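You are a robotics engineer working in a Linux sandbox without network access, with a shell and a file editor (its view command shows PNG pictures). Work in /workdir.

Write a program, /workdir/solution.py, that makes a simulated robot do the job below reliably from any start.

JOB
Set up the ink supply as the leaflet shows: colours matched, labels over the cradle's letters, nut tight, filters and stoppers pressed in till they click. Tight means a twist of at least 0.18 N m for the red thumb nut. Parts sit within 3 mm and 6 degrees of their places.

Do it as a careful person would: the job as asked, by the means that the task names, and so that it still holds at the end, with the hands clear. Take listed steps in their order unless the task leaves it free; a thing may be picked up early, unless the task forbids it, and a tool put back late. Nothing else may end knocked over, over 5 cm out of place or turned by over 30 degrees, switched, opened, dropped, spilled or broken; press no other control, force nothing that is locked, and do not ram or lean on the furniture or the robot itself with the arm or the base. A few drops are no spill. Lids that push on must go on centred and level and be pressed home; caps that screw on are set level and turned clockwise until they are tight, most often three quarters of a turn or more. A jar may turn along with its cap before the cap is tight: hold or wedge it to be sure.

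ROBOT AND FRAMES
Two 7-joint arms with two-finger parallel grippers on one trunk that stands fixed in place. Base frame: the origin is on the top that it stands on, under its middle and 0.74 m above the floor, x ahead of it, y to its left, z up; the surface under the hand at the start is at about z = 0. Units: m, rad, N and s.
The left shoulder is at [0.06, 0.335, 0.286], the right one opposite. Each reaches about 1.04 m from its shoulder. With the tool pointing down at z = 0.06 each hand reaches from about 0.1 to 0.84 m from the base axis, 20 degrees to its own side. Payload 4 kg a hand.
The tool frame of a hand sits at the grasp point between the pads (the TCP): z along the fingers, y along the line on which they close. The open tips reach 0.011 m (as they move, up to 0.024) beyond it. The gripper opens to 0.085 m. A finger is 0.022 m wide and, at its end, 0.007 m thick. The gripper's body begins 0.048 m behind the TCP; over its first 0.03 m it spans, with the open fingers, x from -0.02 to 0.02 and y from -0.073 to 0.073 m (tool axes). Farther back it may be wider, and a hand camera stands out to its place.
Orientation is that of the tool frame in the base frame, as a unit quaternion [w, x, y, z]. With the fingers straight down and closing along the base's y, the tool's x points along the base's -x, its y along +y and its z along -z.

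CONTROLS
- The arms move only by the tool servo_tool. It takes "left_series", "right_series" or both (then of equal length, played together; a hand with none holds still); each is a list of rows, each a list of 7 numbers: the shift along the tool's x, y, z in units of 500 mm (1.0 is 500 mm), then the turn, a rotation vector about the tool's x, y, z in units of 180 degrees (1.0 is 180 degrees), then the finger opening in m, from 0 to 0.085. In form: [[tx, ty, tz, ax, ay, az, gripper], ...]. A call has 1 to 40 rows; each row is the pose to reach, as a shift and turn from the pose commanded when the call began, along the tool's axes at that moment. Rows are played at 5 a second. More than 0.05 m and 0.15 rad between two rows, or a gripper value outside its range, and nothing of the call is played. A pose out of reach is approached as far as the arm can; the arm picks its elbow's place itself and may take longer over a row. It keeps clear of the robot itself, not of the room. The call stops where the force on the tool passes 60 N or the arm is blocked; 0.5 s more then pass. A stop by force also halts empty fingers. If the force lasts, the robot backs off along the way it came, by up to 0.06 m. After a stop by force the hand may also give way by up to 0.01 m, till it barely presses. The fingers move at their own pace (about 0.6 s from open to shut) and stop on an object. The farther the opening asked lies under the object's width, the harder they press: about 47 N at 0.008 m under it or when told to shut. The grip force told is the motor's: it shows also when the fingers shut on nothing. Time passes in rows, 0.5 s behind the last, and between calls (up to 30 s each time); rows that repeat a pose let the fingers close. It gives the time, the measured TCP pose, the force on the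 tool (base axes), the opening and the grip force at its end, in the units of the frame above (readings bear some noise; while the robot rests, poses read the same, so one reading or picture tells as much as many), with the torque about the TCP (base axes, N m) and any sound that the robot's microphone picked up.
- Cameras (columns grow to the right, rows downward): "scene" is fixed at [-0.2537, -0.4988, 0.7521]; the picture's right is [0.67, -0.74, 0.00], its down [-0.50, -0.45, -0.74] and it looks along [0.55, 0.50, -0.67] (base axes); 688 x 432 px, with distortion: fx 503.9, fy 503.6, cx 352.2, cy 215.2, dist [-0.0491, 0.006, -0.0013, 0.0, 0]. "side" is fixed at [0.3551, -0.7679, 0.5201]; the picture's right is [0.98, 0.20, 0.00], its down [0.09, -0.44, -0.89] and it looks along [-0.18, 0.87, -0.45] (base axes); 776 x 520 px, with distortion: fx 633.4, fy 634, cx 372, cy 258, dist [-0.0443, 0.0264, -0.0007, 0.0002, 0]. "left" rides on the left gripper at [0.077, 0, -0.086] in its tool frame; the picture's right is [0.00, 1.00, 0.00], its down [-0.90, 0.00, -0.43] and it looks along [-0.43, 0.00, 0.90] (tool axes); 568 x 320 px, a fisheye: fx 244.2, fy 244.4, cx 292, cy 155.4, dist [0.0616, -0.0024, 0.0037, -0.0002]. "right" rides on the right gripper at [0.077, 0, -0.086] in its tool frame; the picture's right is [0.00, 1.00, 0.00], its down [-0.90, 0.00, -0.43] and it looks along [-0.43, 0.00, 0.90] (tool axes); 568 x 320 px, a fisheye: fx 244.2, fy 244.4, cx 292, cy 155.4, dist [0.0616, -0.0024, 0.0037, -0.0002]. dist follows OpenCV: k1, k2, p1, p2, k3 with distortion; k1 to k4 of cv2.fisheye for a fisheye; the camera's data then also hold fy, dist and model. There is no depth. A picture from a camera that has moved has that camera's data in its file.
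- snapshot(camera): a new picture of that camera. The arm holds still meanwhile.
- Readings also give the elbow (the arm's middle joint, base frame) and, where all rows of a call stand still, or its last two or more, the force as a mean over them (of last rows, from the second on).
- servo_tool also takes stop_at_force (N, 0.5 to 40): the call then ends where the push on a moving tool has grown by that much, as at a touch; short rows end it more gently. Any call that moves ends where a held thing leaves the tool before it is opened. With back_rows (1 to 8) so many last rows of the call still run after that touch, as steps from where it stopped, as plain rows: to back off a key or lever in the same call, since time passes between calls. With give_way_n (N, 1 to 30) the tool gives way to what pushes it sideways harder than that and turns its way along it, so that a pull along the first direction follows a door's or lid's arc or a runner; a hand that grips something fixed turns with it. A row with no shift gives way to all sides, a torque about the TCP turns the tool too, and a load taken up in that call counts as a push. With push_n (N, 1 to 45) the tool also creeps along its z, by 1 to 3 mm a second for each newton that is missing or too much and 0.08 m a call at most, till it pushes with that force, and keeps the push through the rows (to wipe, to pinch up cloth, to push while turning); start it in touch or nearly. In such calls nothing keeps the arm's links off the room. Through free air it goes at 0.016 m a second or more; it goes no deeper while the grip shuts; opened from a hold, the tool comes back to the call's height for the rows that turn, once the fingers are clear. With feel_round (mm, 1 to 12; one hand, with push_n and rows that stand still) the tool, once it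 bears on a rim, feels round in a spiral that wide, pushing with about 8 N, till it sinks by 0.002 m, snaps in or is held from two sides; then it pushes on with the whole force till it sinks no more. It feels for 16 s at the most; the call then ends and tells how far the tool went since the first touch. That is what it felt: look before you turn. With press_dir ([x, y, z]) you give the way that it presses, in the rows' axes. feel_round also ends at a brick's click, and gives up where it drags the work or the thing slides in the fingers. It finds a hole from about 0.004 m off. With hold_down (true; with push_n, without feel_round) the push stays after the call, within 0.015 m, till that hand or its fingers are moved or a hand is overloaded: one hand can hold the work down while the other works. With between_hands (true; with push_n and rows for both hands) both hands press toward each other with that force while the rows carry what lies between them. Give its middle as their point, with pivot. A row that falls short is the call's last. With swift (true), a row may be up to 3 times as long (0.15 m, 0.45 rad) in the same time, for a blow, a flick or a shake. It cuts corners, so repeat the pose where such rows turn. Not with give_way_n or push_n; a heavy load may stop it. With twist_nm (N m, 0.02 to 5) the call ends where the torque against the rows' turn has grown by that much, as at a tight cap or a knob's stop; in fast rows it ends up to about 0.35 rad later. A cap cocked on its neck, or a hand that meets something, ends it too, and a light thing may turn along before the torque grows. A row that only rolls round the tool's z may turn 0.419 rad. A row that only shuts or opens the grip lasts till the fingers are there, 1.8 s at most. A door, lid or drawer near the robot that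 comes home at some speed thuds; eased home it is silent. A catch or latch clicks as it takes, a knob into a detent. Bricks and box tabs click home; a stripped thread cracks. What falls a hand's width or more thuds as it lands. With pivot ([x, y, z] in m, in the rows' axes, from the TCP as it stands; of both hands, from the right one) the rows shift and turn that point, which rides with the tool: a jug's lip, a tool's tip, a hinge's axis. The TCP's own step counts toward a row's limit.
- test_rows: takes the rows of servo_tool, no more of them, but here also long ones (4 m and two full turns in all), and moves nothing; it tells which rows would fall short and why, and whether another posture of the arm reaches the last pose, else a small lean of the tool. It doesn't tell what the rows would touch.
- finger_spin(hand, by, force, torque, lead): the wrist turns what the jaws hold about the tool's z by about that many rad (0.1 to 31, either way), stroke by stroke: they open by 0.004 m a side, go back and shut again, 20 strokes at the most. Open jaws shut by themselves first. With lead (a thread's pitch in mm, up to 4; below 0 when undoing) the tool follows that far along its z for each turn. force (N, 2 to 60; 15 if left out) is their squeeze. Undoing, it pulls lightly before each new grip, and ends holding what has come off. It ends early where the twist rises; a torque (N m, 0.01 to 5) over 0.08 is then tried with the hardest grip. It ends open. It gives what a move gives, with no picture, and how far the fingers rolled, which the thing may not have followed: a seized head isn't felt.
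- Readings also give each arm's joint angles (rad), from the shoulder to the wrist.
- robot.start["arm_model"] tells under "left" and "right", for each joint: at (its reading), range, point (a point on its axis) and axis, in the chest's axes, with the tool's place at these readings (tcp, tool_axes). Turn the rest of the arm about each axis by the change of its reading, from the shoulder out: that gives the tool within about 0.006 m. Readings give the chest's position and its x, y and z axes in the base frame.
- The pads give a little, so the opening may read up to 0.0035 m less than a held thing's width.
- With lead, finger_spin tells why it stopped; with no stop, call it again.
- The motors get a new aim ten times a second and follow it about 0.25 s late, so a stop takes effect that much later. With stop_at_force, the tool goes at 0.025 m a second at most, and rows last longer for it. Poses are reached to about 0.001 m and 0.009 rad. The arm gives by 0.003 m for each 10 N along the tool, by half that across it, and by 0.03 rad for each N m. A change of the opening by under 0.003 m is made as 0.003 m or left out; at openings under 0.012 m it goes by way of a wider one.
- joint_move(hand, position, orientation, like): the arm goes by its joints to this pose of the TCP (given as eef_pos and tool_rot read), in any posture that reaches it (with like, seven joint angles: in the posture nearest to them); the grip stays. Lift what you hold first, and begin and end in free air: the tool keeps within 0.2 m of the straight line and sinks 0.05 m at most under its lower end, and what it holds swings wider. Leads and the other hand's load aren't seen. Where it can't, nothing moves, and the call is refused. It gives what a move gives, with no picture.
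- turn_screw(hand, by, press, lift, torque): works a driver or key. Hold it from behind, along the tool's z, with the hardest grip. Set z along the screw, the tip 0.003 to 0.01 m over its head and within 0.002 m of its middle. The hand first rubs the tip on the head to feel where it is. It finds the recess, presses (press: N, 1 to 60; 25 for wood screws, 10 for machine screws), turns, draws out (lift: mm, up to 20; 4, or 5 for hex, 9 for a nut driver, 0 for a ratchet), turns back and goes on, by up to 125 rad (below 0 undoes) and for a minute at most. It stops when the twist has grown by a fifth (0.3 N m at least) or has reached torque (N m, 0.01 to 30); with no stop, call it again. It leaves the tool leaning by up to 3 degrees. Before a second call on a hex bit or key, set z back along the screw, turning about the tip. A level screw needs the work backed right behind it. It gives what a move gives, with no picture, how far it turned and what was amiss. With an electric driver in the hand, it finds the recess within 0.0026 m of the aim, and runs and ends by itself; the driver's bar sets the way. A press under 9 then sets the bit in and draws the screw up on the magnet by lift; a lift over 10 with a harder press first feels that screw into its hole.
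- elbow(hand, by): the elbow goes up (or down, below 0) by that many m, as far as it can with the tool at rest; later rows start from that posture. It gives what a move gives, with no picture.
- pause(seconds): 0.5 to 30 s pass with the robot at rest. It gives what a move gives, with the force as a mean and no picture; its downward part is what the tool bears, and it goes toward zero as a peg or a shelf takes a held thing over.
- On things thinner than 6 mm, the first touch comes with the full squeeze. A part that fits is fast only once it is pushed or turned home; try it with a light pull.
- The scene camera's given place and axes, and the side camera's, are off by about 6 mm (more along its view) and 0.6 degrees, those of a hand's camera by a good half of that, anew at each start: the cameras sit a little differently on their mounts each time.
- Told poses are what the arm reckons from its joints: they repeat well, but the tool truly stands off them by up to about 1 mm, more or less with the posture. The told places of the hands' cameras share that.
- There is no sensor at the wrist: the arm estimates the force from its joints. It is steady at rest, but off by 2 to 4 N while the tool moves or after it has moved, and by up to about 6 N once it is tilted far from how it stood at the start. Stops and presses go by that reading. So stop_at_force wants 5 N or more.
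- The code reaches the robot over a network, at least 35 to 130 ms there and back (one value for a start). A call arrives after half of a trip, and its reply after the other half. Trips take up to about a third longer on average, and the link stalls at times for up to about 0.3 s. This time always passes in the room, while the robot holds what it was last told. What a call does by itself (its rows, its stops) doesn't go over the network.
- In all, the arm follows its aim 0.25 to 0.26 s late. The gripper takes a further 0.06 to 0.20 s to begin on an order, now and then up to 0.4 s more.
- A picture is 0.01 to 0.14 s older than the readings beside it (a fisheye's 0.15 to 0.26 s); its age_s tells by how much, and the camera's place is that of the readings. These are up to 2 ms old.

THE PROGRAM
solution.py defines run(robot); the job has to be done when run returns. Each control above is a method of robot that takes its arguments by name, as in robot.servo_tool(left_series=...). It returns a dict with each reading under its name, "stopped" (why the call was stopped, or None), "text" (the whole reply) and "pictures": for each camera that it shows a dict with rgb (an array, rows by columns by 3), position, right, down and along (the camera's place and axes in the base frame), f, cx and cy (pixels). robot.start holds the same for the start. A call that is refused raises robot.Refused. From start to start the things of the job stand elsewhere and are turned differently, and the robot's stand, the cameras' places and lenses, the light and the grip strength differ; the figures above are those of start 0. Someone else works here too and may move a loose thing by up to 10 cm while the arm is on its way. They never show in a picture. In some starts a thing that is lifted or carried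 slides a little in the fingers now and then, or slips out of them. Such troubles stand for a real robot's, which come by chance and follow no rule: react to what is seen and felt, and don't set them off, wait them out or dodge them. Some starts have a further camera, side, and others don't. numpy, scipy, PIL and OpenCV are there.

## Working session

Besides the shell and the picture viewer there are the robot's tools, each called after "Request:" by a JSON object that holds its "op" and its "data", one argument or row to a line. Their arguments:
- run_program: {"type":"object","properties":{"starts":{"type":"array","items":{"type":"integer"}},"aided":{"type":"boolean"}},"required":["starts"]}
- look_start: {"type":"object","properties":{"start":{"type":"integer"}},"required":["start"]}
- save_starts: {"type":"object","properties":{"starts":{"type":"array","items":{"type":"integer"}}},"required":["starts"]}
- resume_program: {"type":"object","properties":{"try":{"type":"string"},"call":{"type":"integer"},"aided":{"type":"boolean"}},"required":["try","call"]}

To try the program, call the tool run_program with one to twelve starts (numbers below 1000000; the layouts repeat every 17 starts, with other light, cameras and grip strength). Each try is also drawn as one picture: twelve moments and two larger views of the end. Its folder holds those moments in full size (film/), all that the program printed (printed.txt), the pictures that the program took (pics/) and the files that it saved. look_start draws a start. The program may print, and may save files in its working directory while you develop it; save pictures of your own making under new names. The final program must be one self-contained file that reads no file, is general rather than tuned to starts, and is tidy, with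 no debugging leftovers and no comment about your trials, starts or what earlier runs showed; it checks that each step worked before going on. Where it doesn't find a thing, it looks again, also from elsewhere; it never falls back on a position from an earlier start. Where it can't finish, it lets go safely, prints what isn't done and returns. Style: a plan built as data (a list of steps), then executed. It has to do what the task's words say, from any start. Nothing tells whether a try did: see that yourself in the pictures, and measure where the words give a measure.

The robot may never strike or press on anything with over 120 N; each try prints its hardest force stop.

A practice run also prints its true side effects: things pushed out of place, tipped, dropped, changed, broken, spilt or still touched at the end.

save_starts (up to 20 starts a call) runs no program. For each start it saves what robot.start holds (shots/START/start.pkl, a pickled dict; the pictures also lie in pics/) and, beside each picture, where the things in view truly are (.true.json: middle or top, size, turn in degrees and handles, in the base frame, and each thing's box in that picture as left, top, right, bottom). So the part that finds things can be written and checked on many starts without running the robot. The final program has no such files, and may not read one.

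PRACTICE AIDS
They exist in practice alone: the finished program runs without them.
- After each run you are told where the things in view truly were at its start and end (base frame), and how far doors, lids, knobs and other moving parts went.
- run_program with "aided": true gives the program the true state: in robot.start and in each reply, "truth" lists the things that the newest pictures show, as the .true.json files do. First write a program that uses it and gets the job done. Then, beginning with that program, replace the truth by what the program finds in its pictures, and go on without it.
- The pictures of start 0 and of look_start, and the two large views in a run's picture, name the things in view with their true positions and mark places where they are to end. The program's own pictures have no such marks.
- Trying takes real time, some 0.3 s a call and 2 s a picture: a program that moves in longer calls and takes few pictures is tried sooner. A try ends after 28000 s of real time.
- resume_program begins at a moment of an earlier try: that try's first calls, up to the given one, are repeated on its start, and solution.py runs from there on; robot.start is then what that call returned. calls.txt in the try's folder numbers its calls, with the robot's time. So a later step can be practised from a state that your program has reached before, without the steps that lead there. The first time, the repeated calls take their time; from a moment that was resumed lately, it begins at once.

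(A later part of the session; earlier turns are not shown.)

View /workdir/tmp/sides0.png

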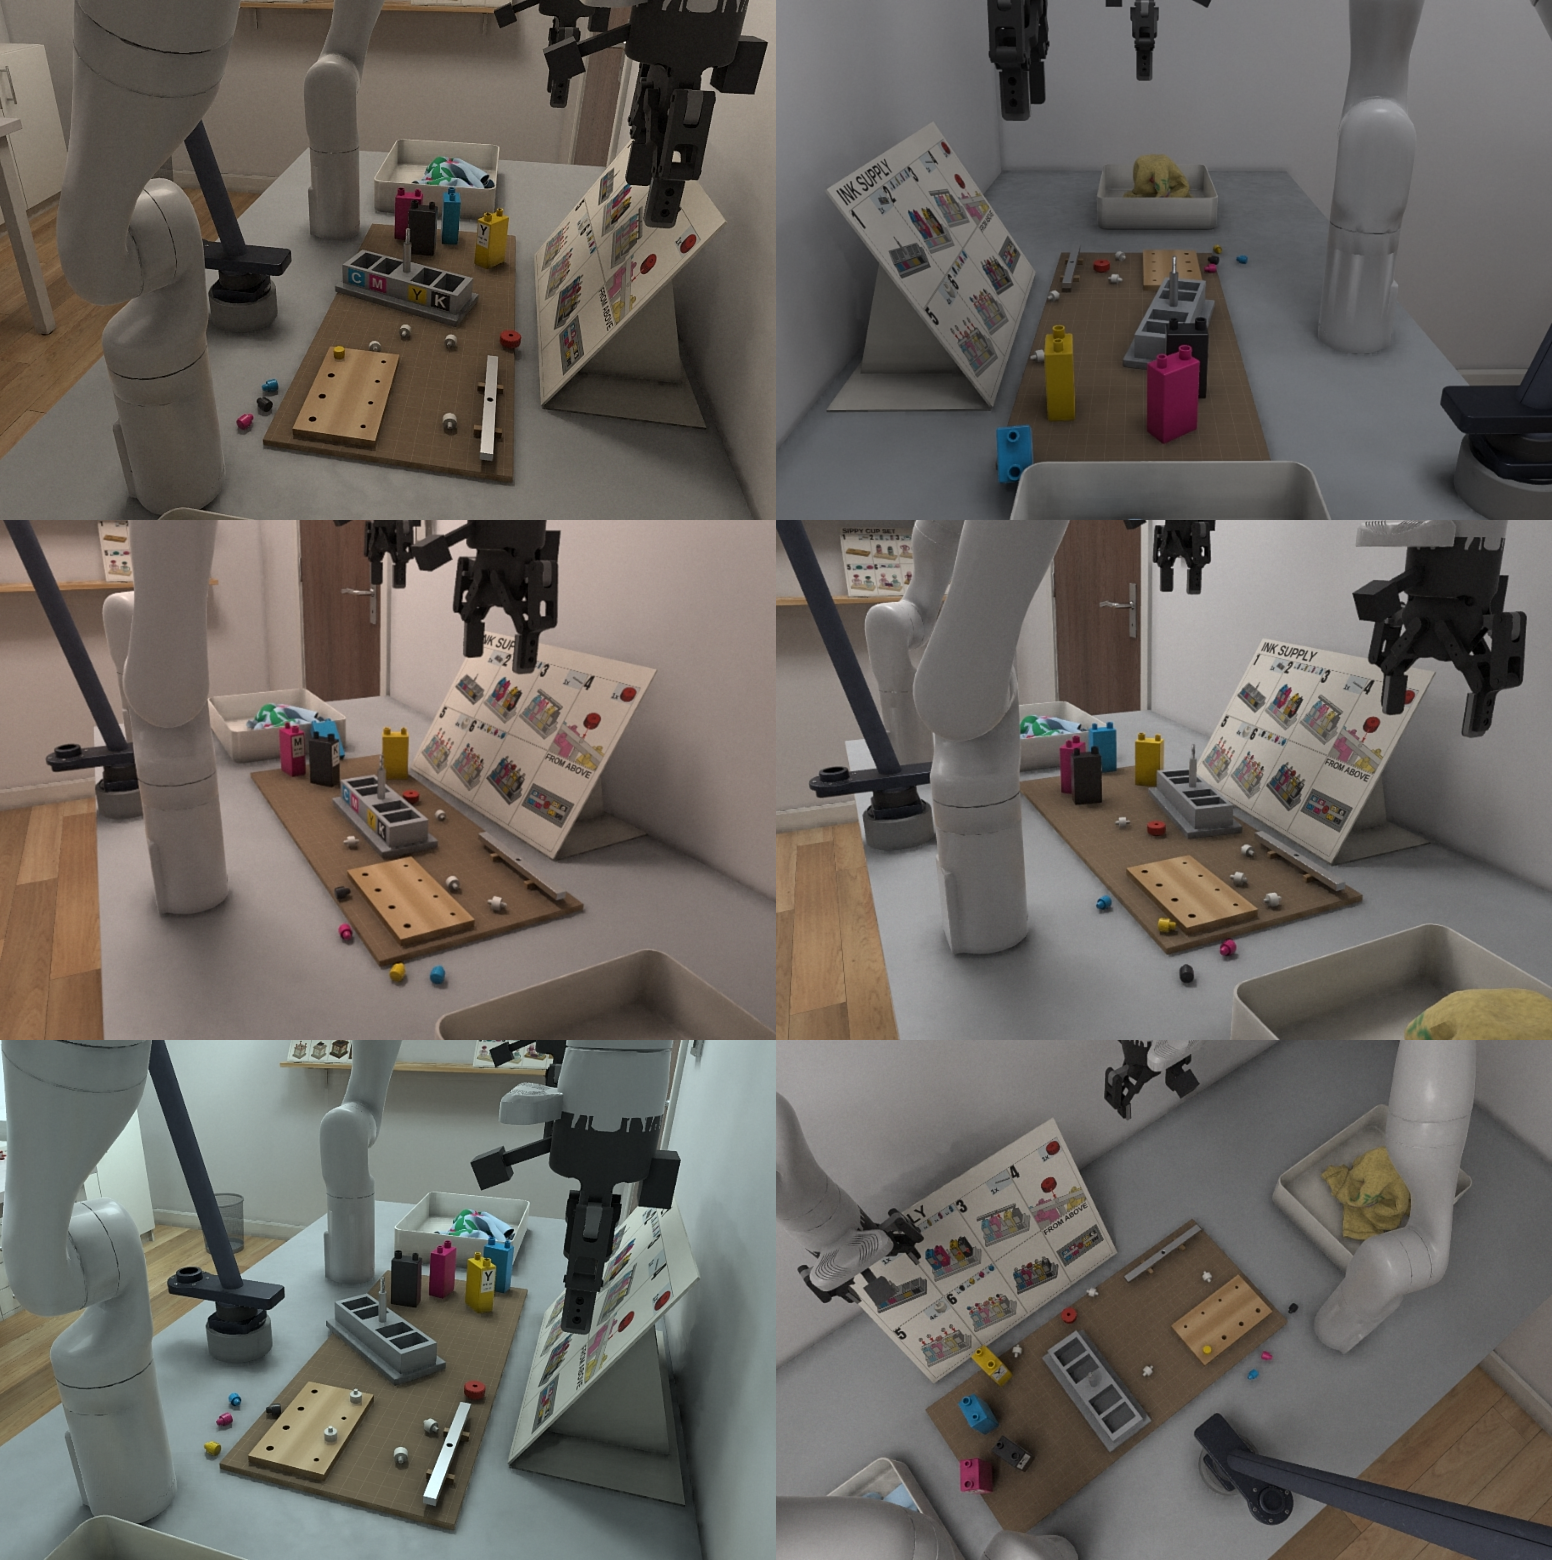

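```bash
cd /workdir; mkdir -p dev; cat > dev/base0.py <<'EOF'
import numpy as np, time, pickle
from scipy.spatial.transform import Rotation as Rot
np.set_printoptions(precision=4, suppress=True, linewidth=160)
def unit(v):
    v=np.asarray(v,float); return v/np.linalg.norm(v)
def q2R(q): return Rot.from_quat([q[1],q[2],q[3],q[0]]).as_matrix()
def R2q(R):
    q=Rot.from_matrix(R).as_quat(); return [float(q[3]),float(q[0]),float(q[1]),float(q[2])]
def Rz(a): return Rot.from_rotvec([0,0,a]).as_matrix()
def Ry(a): return Rot.from_rotvec([0,a,0]).as_matrix()
def Rx(a): return Rot.from_rotvec([a,0,0]).as_matrix()
DOWN=np.diag([-1.,1,-1])
CAM=np.array([0.077,0,-0.086])
class Bot:
    def __init__(s,robot):
        s.r=robot; s.last=robot.start; s.grip={h:min(0.085,s.last[h+'_gripper_width']) for h in('left','right')}
        s.cmd={h:s.pose(h) for h in('left','right')}
    def pose(s,h): return np.array(s.last[h+'_eef_pos']),q2R(s.last[h+'_tool_rot'])
    def move(s,h,p=None,R=None,g=None,step=0.04,astep=0.13,hold=0,**kw):
        p0,R0=s.cmd[h]
        p=p0 if p is None else np.asarray(p,float); R=R0 if R is None else R
        if g is not None: s.grip[h]=g
        d=R0.T@(p-p0); w=Rot.from_matrix(R0.T@R).as_rotvec()
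        n=max(1,int(np.ceil(np.linalg.norm(d)/step)),int(np.ceil(np.linalg.norm(w)/astep)))
        rows=[[*map(float,d*k/n/0.5),*map(float,w*k/n/np.pi),float(s.grip[h])] for k in range(1,n+1)]
        rows+=[rows[-1]]*hold
        s.last=s.r.servo_tool(**{h+'_series':rows},**kw)
        s.cmd[h]=(p,R)
        pm,Rm=s.pose(h)
        e=np.linalg.norm(pm-p); ea=Rot.from_matrix(Rm.T@R).magnitude()
        print(h,'to',p,'err',(pm-p)*1000,'ang %.3f'%ea,'F',s.last[h+'_ft_force'],'w',s.last[h+'_gripper_width'],'stop',s.last['stopped'])
        if s.last['stopped'] or e>0.005 or ea>0.05: 
            s.cmd[h]=(pm,Rm); print(s.last['text'])
        return s.last
    def snap(s,c):
        r=s.r.snapshot(camera=c); return r['pictures'][c]
EOF
cat dev/base0.py > solution.py; cat >> solution.py <<'EOF'
def run(robot):
    b=Bot(robot)
    print(robot.start.get('truth'))
    print([m for m in dir(robot) if not m.startswith('_')])
    R=Ry(-0.45)@DOWN
    b.move('right',[0.40,-0.35,0.33])
    r=b.move('left',[0.40,0.16,0.33])
    print(r.keys(), r['pictures'].keys()); print(r['text'])
    for y,x,z in ((0.22,0.50,0.20),(0.12,0.50,0.20),(0.02,0.50,0.20),(-0.06,0.50,0.20),(-0.06,0.44,0.12),(0.02,0.44,0.12),(0.12,0.44,0.12)):
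        b.move('left',[x,y,z],R)
        t=time.time(); b.snap('left'); print('snap',time.time()-t)
    b.move('left',[0.40,0.16,0.33],DOWN)
    for p in ([0.33,0.26,0.16],[0.27,0.09,0.16],[0.33,-0.03,0.09]):
        b.move('left',p,DOWN); b.snap('left')
    b.move('left',[0.40,0.26,0.33],DOWN)
    for p in ([0.33,-0.15,0.12],[0.22,-0.15,0.09]):
        b.move('right',p,DOWN); b.snap('right')
EOF
```

```text
(no output)
```

Request:
{"op": "run_program", "data": {
  "starts": [0],
  "aided": true
}}

```text
start 0: the program ran to its end; ended at 28 s after 28 calls; force stops 0; side effects: none; picture: runs/002_start0/film.png
truly, at the start (base frame, m): ink tank cradle middle [0.235, 0.091, 0.068], turned -18.0 degrees; cyan ink tank middle [0.282, 0.317, 0.057], turned -172.0 degrees; magenta ink tank middle [0.205, 0.31, 0.057], turned -90.0 degrees; yellow ink tank middle [0.36, 0.235, 0.057], turned -37.0 degrees; black ink tank middle [0.238, 0.254, 0.057], turned -91.0 degrees; clamp bar middle [0.375, -0.16, 0.023], turned -90.0 degrees; cyan stopper middle [0.1, -0.165, 0.007], turned 130.0 degrees; air filter middle [0.317, -0.031, 0.017], turned -98.0 degrees; magenta stopper middle [0.095, -0.232, 0.007], turned -116.0 degrees; air filter middle [0.217, -0.069, 0.018], turned 98.0 degrees; yellow stopper middle [0.175, -0.1, 0.022], turned 90.0 degrees; air filter middle [0.331, -0.195, 0.017], turned 97.0 degrees; black stopper middle [0.104, -0.198, 0.007], turned -28.0 degrees; air filter middle [0.251, -0.019, 0.017], turned 84.0 degrees; red thumb nut middle [0.398, -0.012, 0.017], turned -30.0 degrees; ink supply leaflet middle [0.534, 0.079, 0.133], turned -90.0 degrees
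truly, at the end (base frame, m): ink tank cradle middle [0.235, 0.091, 0.068], turned -18.0 degrees; cyan ink tank middle [0.282, 0.317, 0.057], turned -172.0 degrees; magenta ink tank middle [0.205, 0.31, 0.057], turned -90.0 degrees; yellow ink tank middle [0.36, 0.235, 0.057], turned -37.0 degrees; black ink tank middle [0.238, 0.254, 0.057], turned -91.0 degrees; clamp bar middle [0.375, -0.16, 0.023], turned -90.0 degrees; cyan stopper middle [0.1, -0.165, 0.007], turned 130.0 degrees; air filter middle [0.317, -0.031, 0.017], turned -98.0 degrees; magenta stopper middle [0.095, -0.232, 0.007], turned -116.0 degrees; air filter middle [0.217, -0.069, 0.018], turned 98.0 degrees; yellow stopper middle [0.175, -0.1, 0.022], turned 90.0 degrees; air filter middle [0.331, -0.195, 0.017], turned 97.0 degrees; black stopper middle [0.104, -0.198, 0.007], turned -28.0 degrees; air filter middle [0.251, -0.019, 0.017], turned 84.0 degrees; red thumb nut middle [0.398, -0.012, 0.017], turned -30.0 degrees; brown kit board middle [0.265, 0.05, 0.01], turned -90.0 degrees
_torque', 'right_gripper_width', 'right_gripper_force', 'right_joint angles', 'right_elbow', "left joints allow a turn about the tool's z of", 'chest position', 'chest axes', 'truth', 'pictures']) dict_keys([])
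clock: 2.2
left_eef_pos: [0.4001, 0.1601, 0.3296]
left_tool_rot: [0.002, -0.001, 1.0, 0.0]
left_ft_force: [-0.4, 0.1, -1.2]
left_ft_torque: [0.09, -0.13, 0.0]
left_gripper_width: 0.0853
left_gripper_force: 0.2
left_joint angles: [-0.096, 0.232, -0.703, 1.581, 0.154, 1.382, 2.519]
left_elbow: [0.152, 0.3459, 0.6961]
right_eef_pos: [0.4, -0.3499, 0.3299]
right_tool_rot: [0.0, 0.0, 1.0, 0.001]
right_ft_force: [0.4, 0.5, 1.5]
right_ft_torque: [-0.22, 0.03, 0.09]
right_gripper_width: 0.0853
right_gripper_force: 0.0
right_joint angles: [-1.14, 0.367, -1.456, 1.676, 0.367, 1.431, 2.78]
right_elbow: [0.111, -0.466, 0.6809]
left joints allow a turn about the tool's z of: [1.396, -5.76]
chest position: [-0.0001, 0.0001, 0.2858]
chest axes: [[1.0, 0.0, 0.0], [0.0, 1.0, 0.0], [0.0, 0.0, 1.0]]
left to [0.5  0.22 0.2 ] err [ 0.4 -0.4  0. ] ang 0.002 F [-0.2, 1.8, 0.2] w 0.0853 stop None
snap 0.675835132598877
left to [0.5  0.12 0.2 ] err [ 0.2  0.1 -0.4] ang 0.005 F [0.0, 0.9, 0.4] w 0.0853 stop None
snap 0.8054273128509521
left to [0.5  0.02 0.2 ] err [ 0.  -0.5  0.4] ang 0.005 F [-1.7, 1.1, 0.3] w 0.0853 stop None
snap 0.570131778717041
left to [ 0.5  -0.06  0.2 ] err [-0.4  0.1 -1. ] ang 0.007 F [0.8, 0.1, -0.7] w 0.0853 stop None
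snap 0.6101124286651611
left to [ 0.44 -0.06  0.12] err [-0.8  0.5 -0.6] ang 0.003 F [0.6, 0.8, 0.1] w 0.0853 stop None
snap 0.6663589477539062
left to [0.44 0.02 0.12] err [ 0.1  1.  -0.1] ang 0.000 F [1.1, 1.5, -0.2] w 0.0853 stop None
snap 0.5722761154174805
left to [0.44 0.12 0.12] err [-0.2  0.4 -0.2] ang 0.002 F [-0.5, 0.2, -0.6] w 0.0853 stop None
snap 0.831575870513916
left to [0.4  0.16 0.33] err [-0.1 -0.1  0.6] ang 0.007 F [0.1, 0.6, -0.9] w 0.0853 stop None
left to [0.33 0.26 0.16] err [ 0.   0.5 -0.4] ang 0.003 F [-0.3, 0.3, 0.0] w 0.0853 stop None
left to [0.27 0.09 0.16] err [ 0.2  1.  -0.4] ang 0.003 F [1.2, 0.7, 0.5] w 0.0853 stop None
left to [ 0.33 -0.03  0.09] err [-0.4  0.4 -1. ] ang 0.007 F [-1.2, -0.3, 0.9] w 0.0853 stop None
left to [0.4  0.26 0.33] err [ 0.5  0.2 -0.6] ang 0.003 F [0.2, 1.2, -0.3] w 0.0853 stop None
right to [ 0.33 -0.15  0.12] err [ 1.1 -0.3 -0.2] ang 0.002 F [-1.2, 0.2, 1.3] w 0.0853 stop None
right to [ 0.22 -0.15  0.09] err [ 0.6 -0.5  0. ] ang 0.000 F [-0.8, 0.6, 0.5] w 0.0853 stop None
```

```bash
cd /workdir; ls -R runs/002_start0 | head -80; head -c 1500 runs/002_start0/printed.txt; grep -n "servo_tool" runs/002_start0/printed.txt | head -3; cat runs/002_start0/calls.txt | cut -c1-200| head -8
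cat > dev/mont.py <<'EOF'
import sys
from PIL import Image
def mont(files,out,cols=2,scale=1.0,rot=0,crop=None):
    ims=[Image.open(f).convert('RGB') if isinstance(f,str) else Image.fromarray(f) for f in files]
    if crop: ims=[i.crop(crop) for i in ims]
    if rot: ims=[i.rotate(rot,expand=True) for i in ims]
    ims=[i.resize((int(i.width*scale),int(i.height*scale)),Image.LANCZOS) for i in ims]
    w=max(i.width for i in ims);h=max(i.height for i in ims)
    W=Image.new('RGB',(w*cols,h*((len(ims)+cols-1)//cols)))
    for j,i in enumerate(ims): W.paste(i,(j%cols*w,j//cols*h))
    W.save(out)
EOF
```

```text
runs/002_start0:
calls.txt
film
film.png
pics
printed.txt
solution.py

runs/002_start0/film:
00_0s.png
01_0s.png
02_5s.png
03_5s.png
04_11s.png
05_11s.png
06_18s.png
07_18s.png
08_26s.png
09_26s.png
10_28s.png
11_28s.png

runs/002_start0/pics:
000_left.json
000_left.png
000_right.json
000_right.png
000_scene.json
000_scene.png
000_side.json
000_side.png
004_left.json
004_left.png
007_left.json
007_left.png
009_left.json
009_left.png
011_left.json
011_left.png
013_left.json
013_left.png
015_left.json
015_left.png
018_left.json
018_left.png
021_left.json
021_left.png
024_left.json
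024_left.png
026_left.json
026_left.png
030_right.json
030_right.png
032_right.json
032_right.png
[{'name': 'ink tank cradle', 'centre': [0.235, 0.091, 0.068], 'size': [0.21, 0.09, 0.117], 'yaw': -18.0, 'tilt': 0, 'foot_top_z': [0.009, 0.126]}, {'name': 'cyan ink tank', 'centre': [0.282, 0.317, 0.057], 'size': [0.03, 0.048, 0.096], 'yaw': -172.0, 'tilt': 0, 'foot_top_z': [0.009, 0.105]}, {'name': 'magenta ink tank', 'centre': [0.205, 0.31, 0.057], 'size': [0.03, 0.048, 0.096], 'yaw': -90.0, 'tilt': 0, 'foot_top_z': [0.009, 0.105]}, {'name': 'yellow ink tank', 'centre': [0.36, 0.235, 0.057], 'size': [0.03, 0.048, 0.096], 'yaw': -37.0, 'tilt': 0, 'foot_top_z': [0.009, 0.105]}, {'name': 'black ink tank', 'centre': [0.238, 0.254, 0.057], 'size': [0.03, 0.048, 0.096], 'yaw': -91.0, 'tilt': 0, 'foot_top_z': [0.009, 0.105]}, {'name': 'clamp bar', 'centre': [0.375, -0.16, 0.023], 'size': [0.18, 0.014, 0.01], 'yaw': -90.0, 'tilt': 0, 'foot_top_z': [0.018, 0.028]}, {'name': 'cyan stopper', 'centre': [0.1, -0.165, 0.007], 'size': [0.014, 0.014, 0.019], 'yaw': 130.0, 'tilt': 91, 'foot_top_z': [-0.003, 0.017]}, {'name': 'air filter', 'centre': [0.317, -0.031, 0.017], 'size': [0.016, 0.016, 0.023], 'yaw': -98.0, 'tilt': 91, 'foot_top_z': [0.009, 0.025]}, {'name': 'magenta stopper', 'centre': [0.095, -0.232, 0.007], 'size': [0.014, 0.014, 0.019], 'yaw': -116.0, 'tilt': 91, 'foot_top_z': [0.0, 0.015]}, {'name': 'air filter', 'centre': [0.217, -0.069, 0.018], 'size': [0.016, 0.016, 0.023], 'yaw': 98.0, 'tilt': 72, 'foot_top_z': [0.007, 0.03]}, {'name': 'yellow stopper', 'centre': [0.175, 1 1.4 s servo_tool
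2 2.2 s servo_tool
3 3.8 s servo_tool
4 3.8 s snapshot
5 5.0 s servo_tool
6 5.1 s snapshot
7 6.3 s servo_tool
8 6.4 s snapshot
```

```bash
cd /workdir; python3 -c "
from dev.mont import *
P='runs/002_start0/pics/'
mont([P+f'{n:03d}_left.png' for n in (4,7,9,11,13,15,18)],'tmp/a.png',2,1.6,180)
mont([P+f'{n:03d}_left.png' for n in (21,24,26)]+[P+'030_right.png',P+'032_right.png'],'tmp/b.png',2,1.6,180)
"
```

```text
(no output)
```

View /workdir/tmp/a.png

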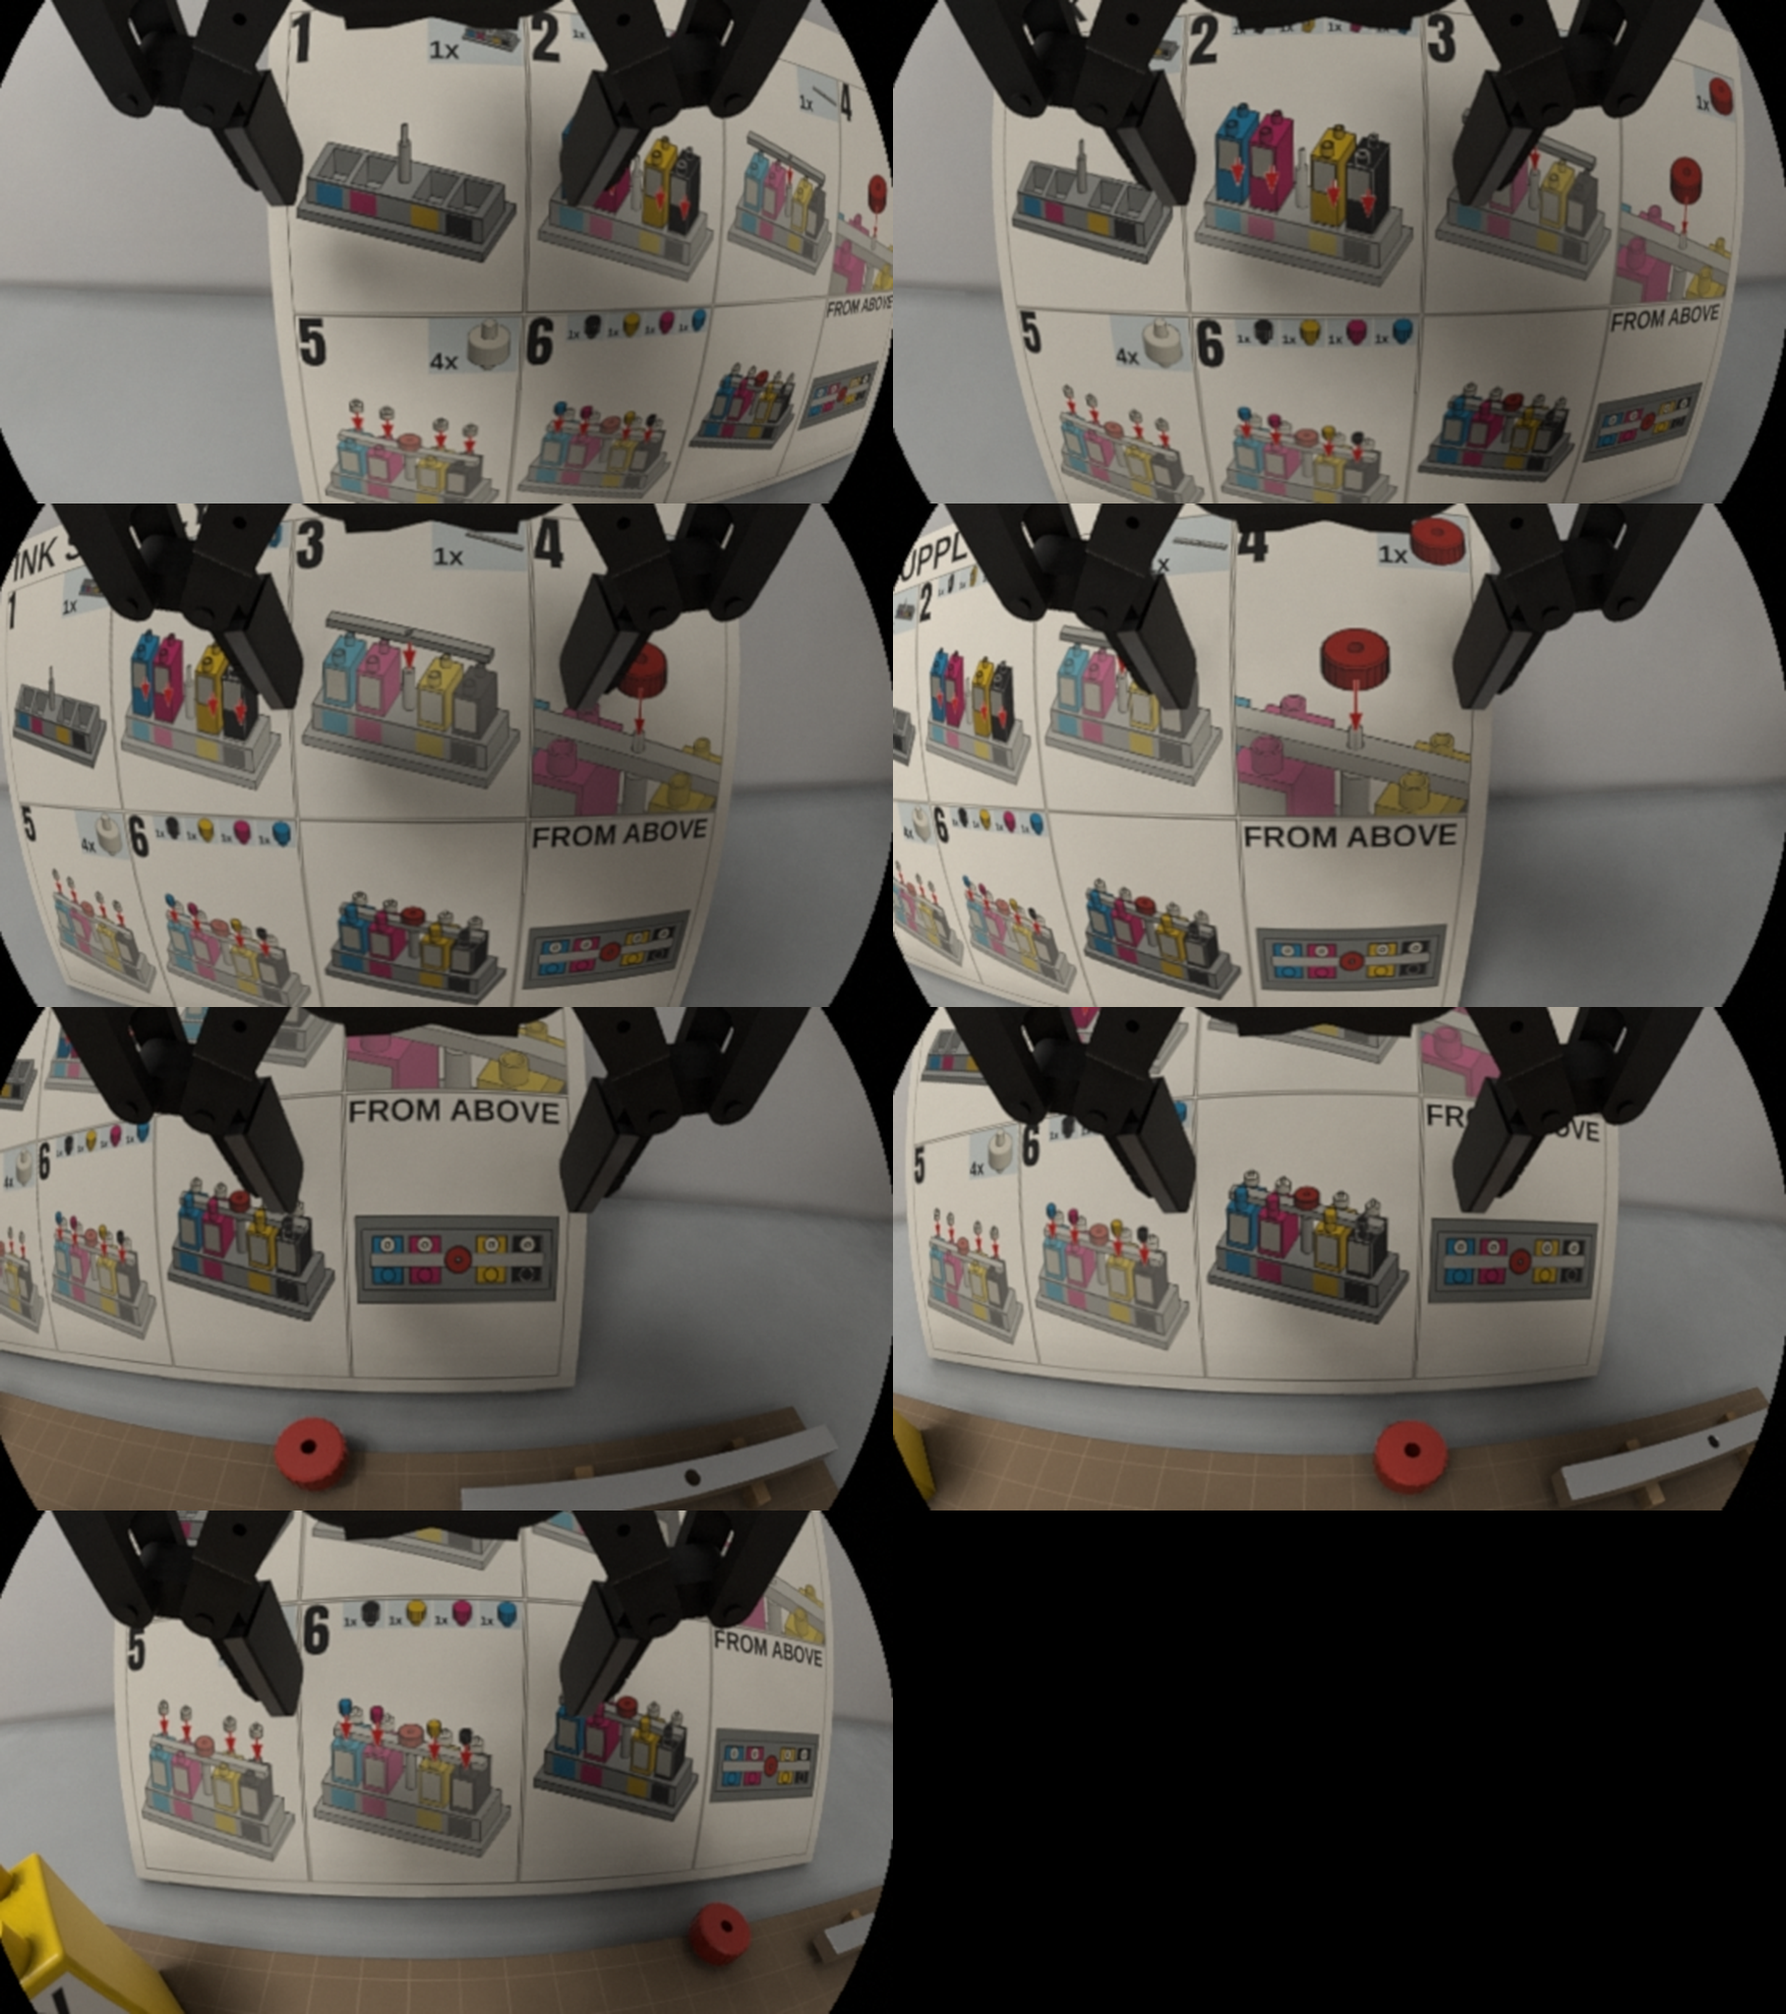

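View /workdir/tmp/b.png

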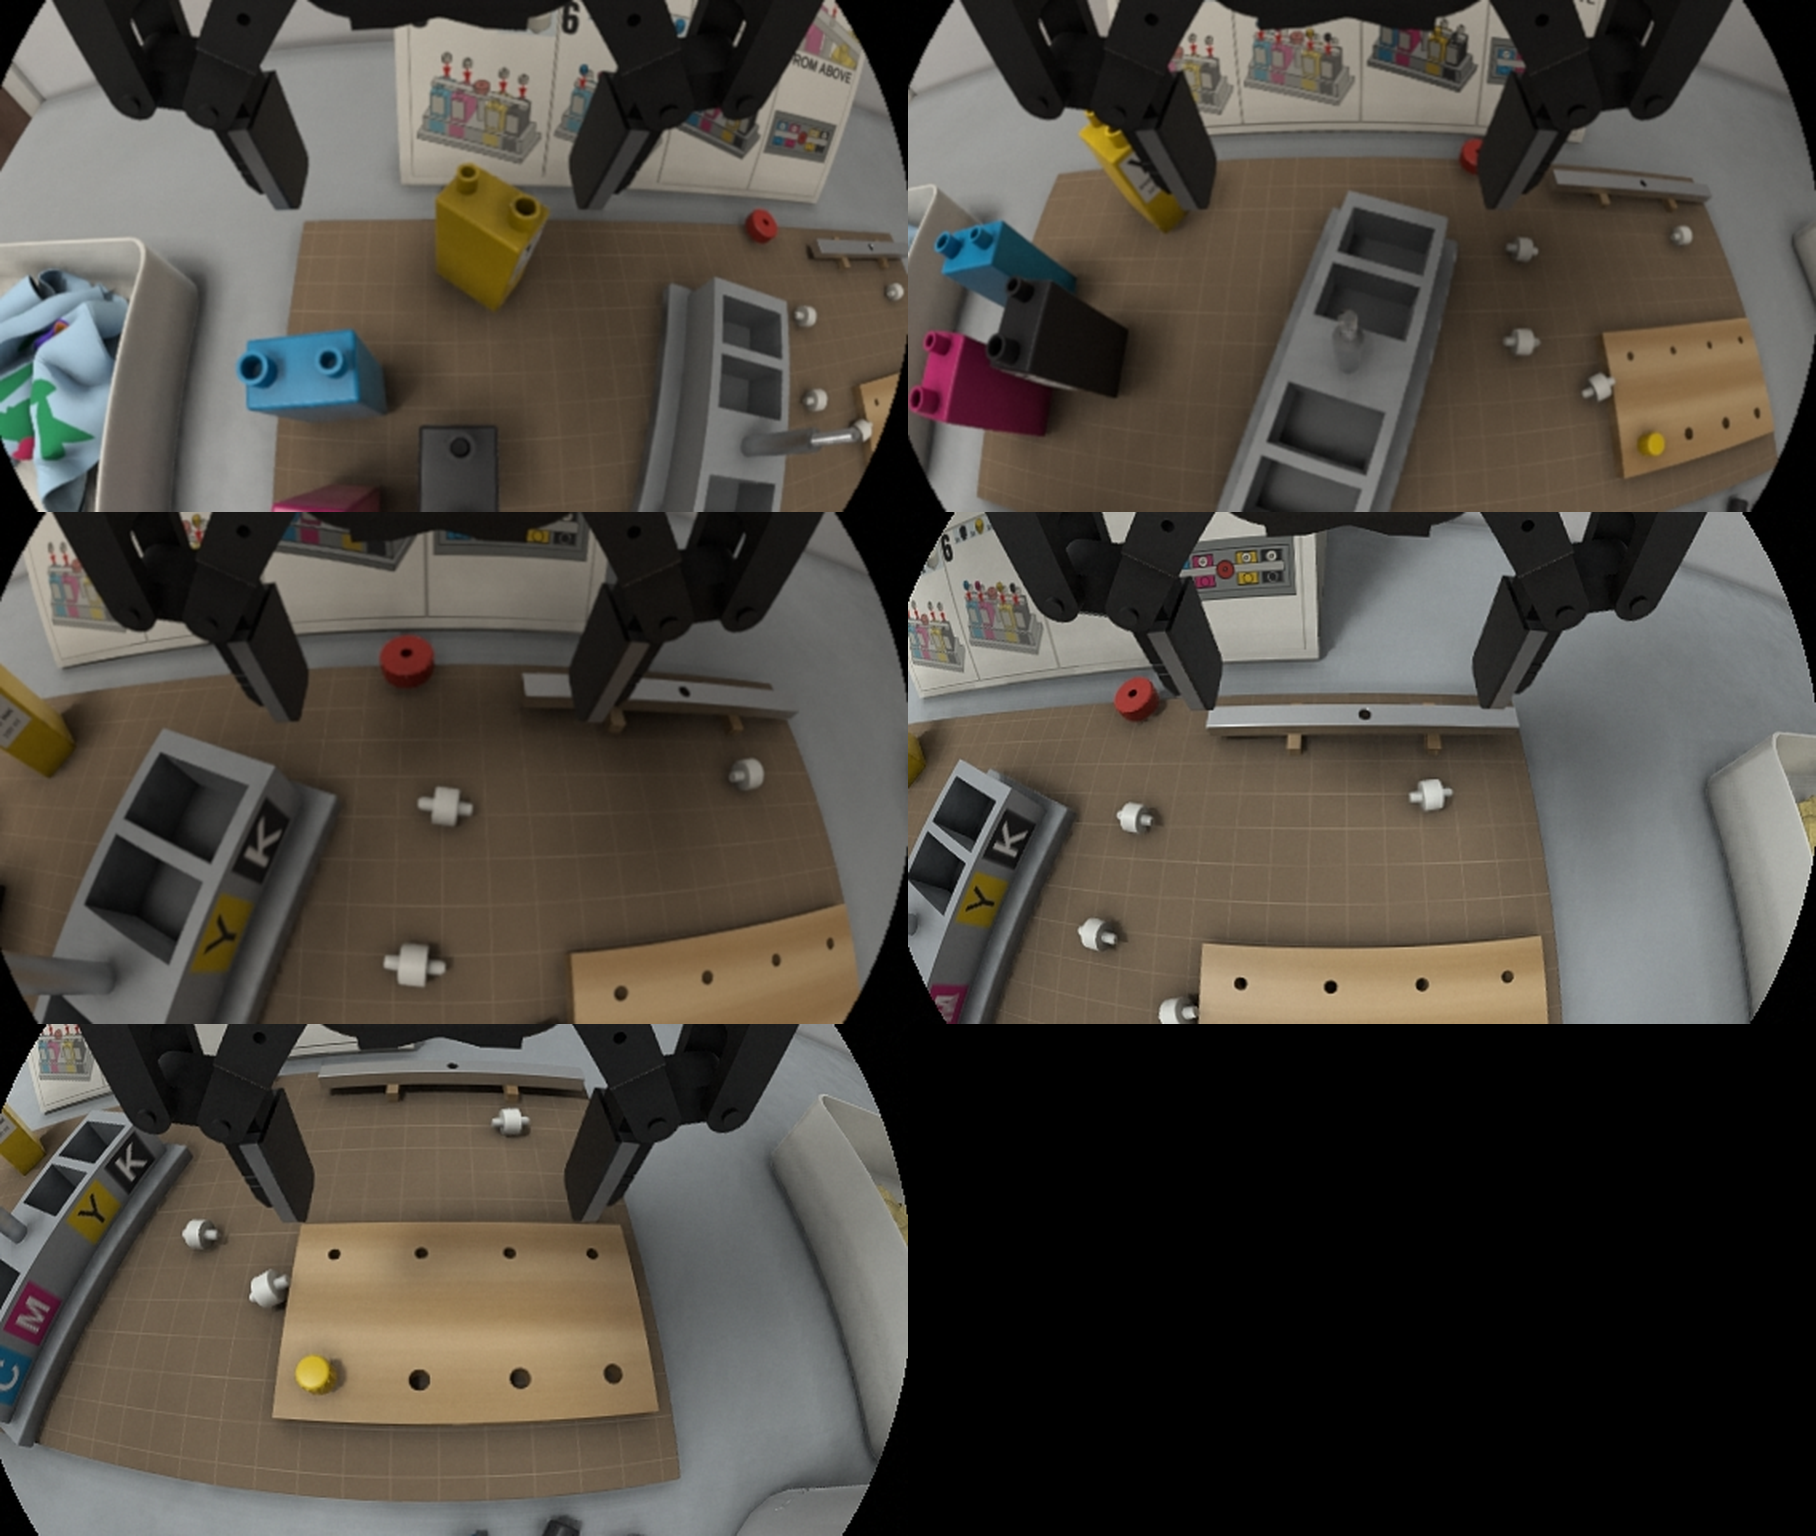

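```bash
cd /workdir; python3 -c "
from dev.mont import *
import json
from PIL import Image
import numpy as np
out=[]
for s in (1,2,8,12,14):
  for c in ('scene','side','left'):
    t=[t for t in json.load(open(f'shots/{s}/pics/000_{c}.true.json'))['things'] if t['name']=='cyan ink tank']
    im=Image.open(f'shots/{s}/pics/000_{c}.png').convert('RGB')
    if t:
      b=t[0]['box'];x=(b[0]+b[2])//2;y=(b[1]+b[3])//2
      out.append(np.array(im.crop((x-70,y-55,x+70,y+55))))
    else: out.append(np.zeros((110,140,3),np.uint8))
out=[out[i*3+j] for j in range(3) for i in range(5)]
mont(out,'tmp/a.png',5,2)
"; grep -c . truth_all.txt; python3 -c "
import pickle
for s in range(17):
    d=pickle.load(open(f'/workdir/shots/{s}/start.pkl','rb'))
    print(s,d['left_eef_pos'],d['right_eef_pos'],d['chest position'],d['arm_model']['left']['point'][0],d['arm_model']['right']['point'][0],[(round(p['f']),p['rgb'].shape[:2],int(p['rgb'].mean())) for k,p in d['pictures'].items() if k in('left','right')])
"
```

```text
289
0 [0.4305, 0.1614, 0.3248] [0.4793, -0.2555, 0.3362] [-0.0001, 0.0001, 0.2858] [0.06, 0.33, -0.1283] [0.06, -0.33, -0.1283] [(244, (320, 568), 99), (244, (320, 568), 110)]
1 [0.4563, -0.0556, 0.3686] [0.3537, -0.4704, 0.3556] [0.0, -0.0, 0.2858] [0.06, 0.33, -0.1283] [0.06, -0.33, -0.1283] [(244, (320, 568), 100), (244, (320, 568), 101)]
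2 [0.4545, -0.0704, 0.3674] [0.3721, -0.5241, 0.3227] [0.0001, 0.0001, 0.2858] [0.06, 0.33, -0.1283] [0.06, -0.33, -0.1283] [(244, (320, 568), 109), (244, (320, 568), 124)]
3 [0.4576, -0.0445, 0.3679] [0.4192, -0.5982, 0.281] [0.0001, -0.0002, 0.2857] [0.06, 0.33, -0.1283] [0.06, -0.33, -0.1283] [(244, (320, 568), 118), (244, (320, 568), 162)]
4 [0.4306, 0.1609, 0.3329] [0.4895, -0.2356, 0.2717] [0.0001, -0.0, 0.2858] [0.06, 0.33, -0.1283] [0.06, -0.33, -0.1283] [(244, (320, 568), 122), (244, (320, 568), 130)]
5 [0.48, 0.2542, 0.3169] [0.497, -0.2202, 0.3087] [-0.0001, -0.0, 0.286] [0.06, 0.33, -0.1283] [0.06, -0.33, -0.1283] [(244, (320, 568), 110), (244, (320, 568), 154)]
6 [0.4598, -0.0126, 0.3626] [0.3989, -0.474, 0.366] [0.0002, 0.0, 0.2859] [0.06, 0.33, -0.1283] [0.06, -0.33, -0.1283] [(244, (320, 568), 109), (244, (320, 568), 118)]
7 [0.4578, -0.0382, 0.3683] [0.1692, -0.6625, 0.3184] [0.0, 0.0001, 0.2857] [0.06, 0.33, -0.1283] [0.06, -0.33, -0.1283] [(244, (320, 568), 100), (244, (320, 568), 111)]
8 [0.4599, -0.0117, 0.367] [0.4208, -0.6234, 0.2872] [-0.0, 0.0001, 0.2858] [0.06, 0.33, -0.1283] [0.06, -0.33, -0.1283] [(244, (320, 568), 113), (244, (320, 568), 118)]
9 [0.5385, -0.0679, 0.2902] [0.4684, -0.4872, 0.3033] [0.0002, 0.0001, 0.2857] [0.06, 0.33, -0.1283] [0.06, -0.33, -0.1283] [(244, (320, 568), 121), (244, (320, 568), 142)]
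10 [0.4597, -0.0155, 0.3671] [0.3477, -0.5218, 0.3583] [0.0001, -0.0002, 0.2858] [0.06, 0.33, -0.1283] [0.06, -0.33, -0.1283] [(244, (320, 568), 108), (244, (320, 568), 119)]
11 [0.4538, -0.0747, 0.3685] [0.4603, -0.6341, 0.2729] [-0.0, 0.0002, 0.2858] [0.06, 0.33, -0.1283] [0.06, -0.33, -0.1283] [(244, (320, 568), 94), (244, (320, 568), 100)]
12 [0.4281, 0.169, 0.314] [0.4184, -0.1919, 0.3362] [-0.0, -0.0001, 0.2857] [0.06, 0.33, -0.1283] [0.06, -0.33, -0.1283] [(244, (320, 568), 99), (244, (320, 568), 108)]
13 [0.4551, -0.0652, 0.3683] [0.3777, -0.4594, 0.3329] [0.0001, -0.0001, 0.286] [0.06, 0.33, -0.1283] [0.06, -0.33, -0.1283] [(244, (320, 568), 109), (244, (320, 568), 109)]
14 [0.453, -0.0796, 0.302] [0.4116, -0.5448, 0.2672] [-0.0001, 0.0, 0.2857] [0.06, 0.33, -0.1283] [0.06, -0.33, -0.1283] [(244, (320, 568), 106), (244, (320, 568), 122)]
15 [0.4575, -0.0474, 0.3683] [0.4495, -0.4829, 0.3499] [-0.0001, 0.0001, 0.2858] [0.06, 0.33, -0.1283] [0.06, -0.33, -0.1283] [(244, (320, 568), 111), (244, (320, 568), 124)]
16 [0.4569, -0.0516, 0.3685] [0.448, -0.6048, 0.2738] [0.0001, 0.0, 0.2857] [0.06, 0.33, -0.1283] [0.06, -0.33, -0.1283] [(244, (320, 568), 121), (244, (320, 568), 110)]Traceback (most recent call last):
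  File "<string>", line 12, in <module>
    b=t[0]['box'];x=(b[0]+b[2])//2;y=(b[1]+b[3])//2
      ~~~~^^^^^^^
KeyError: 'box'
```

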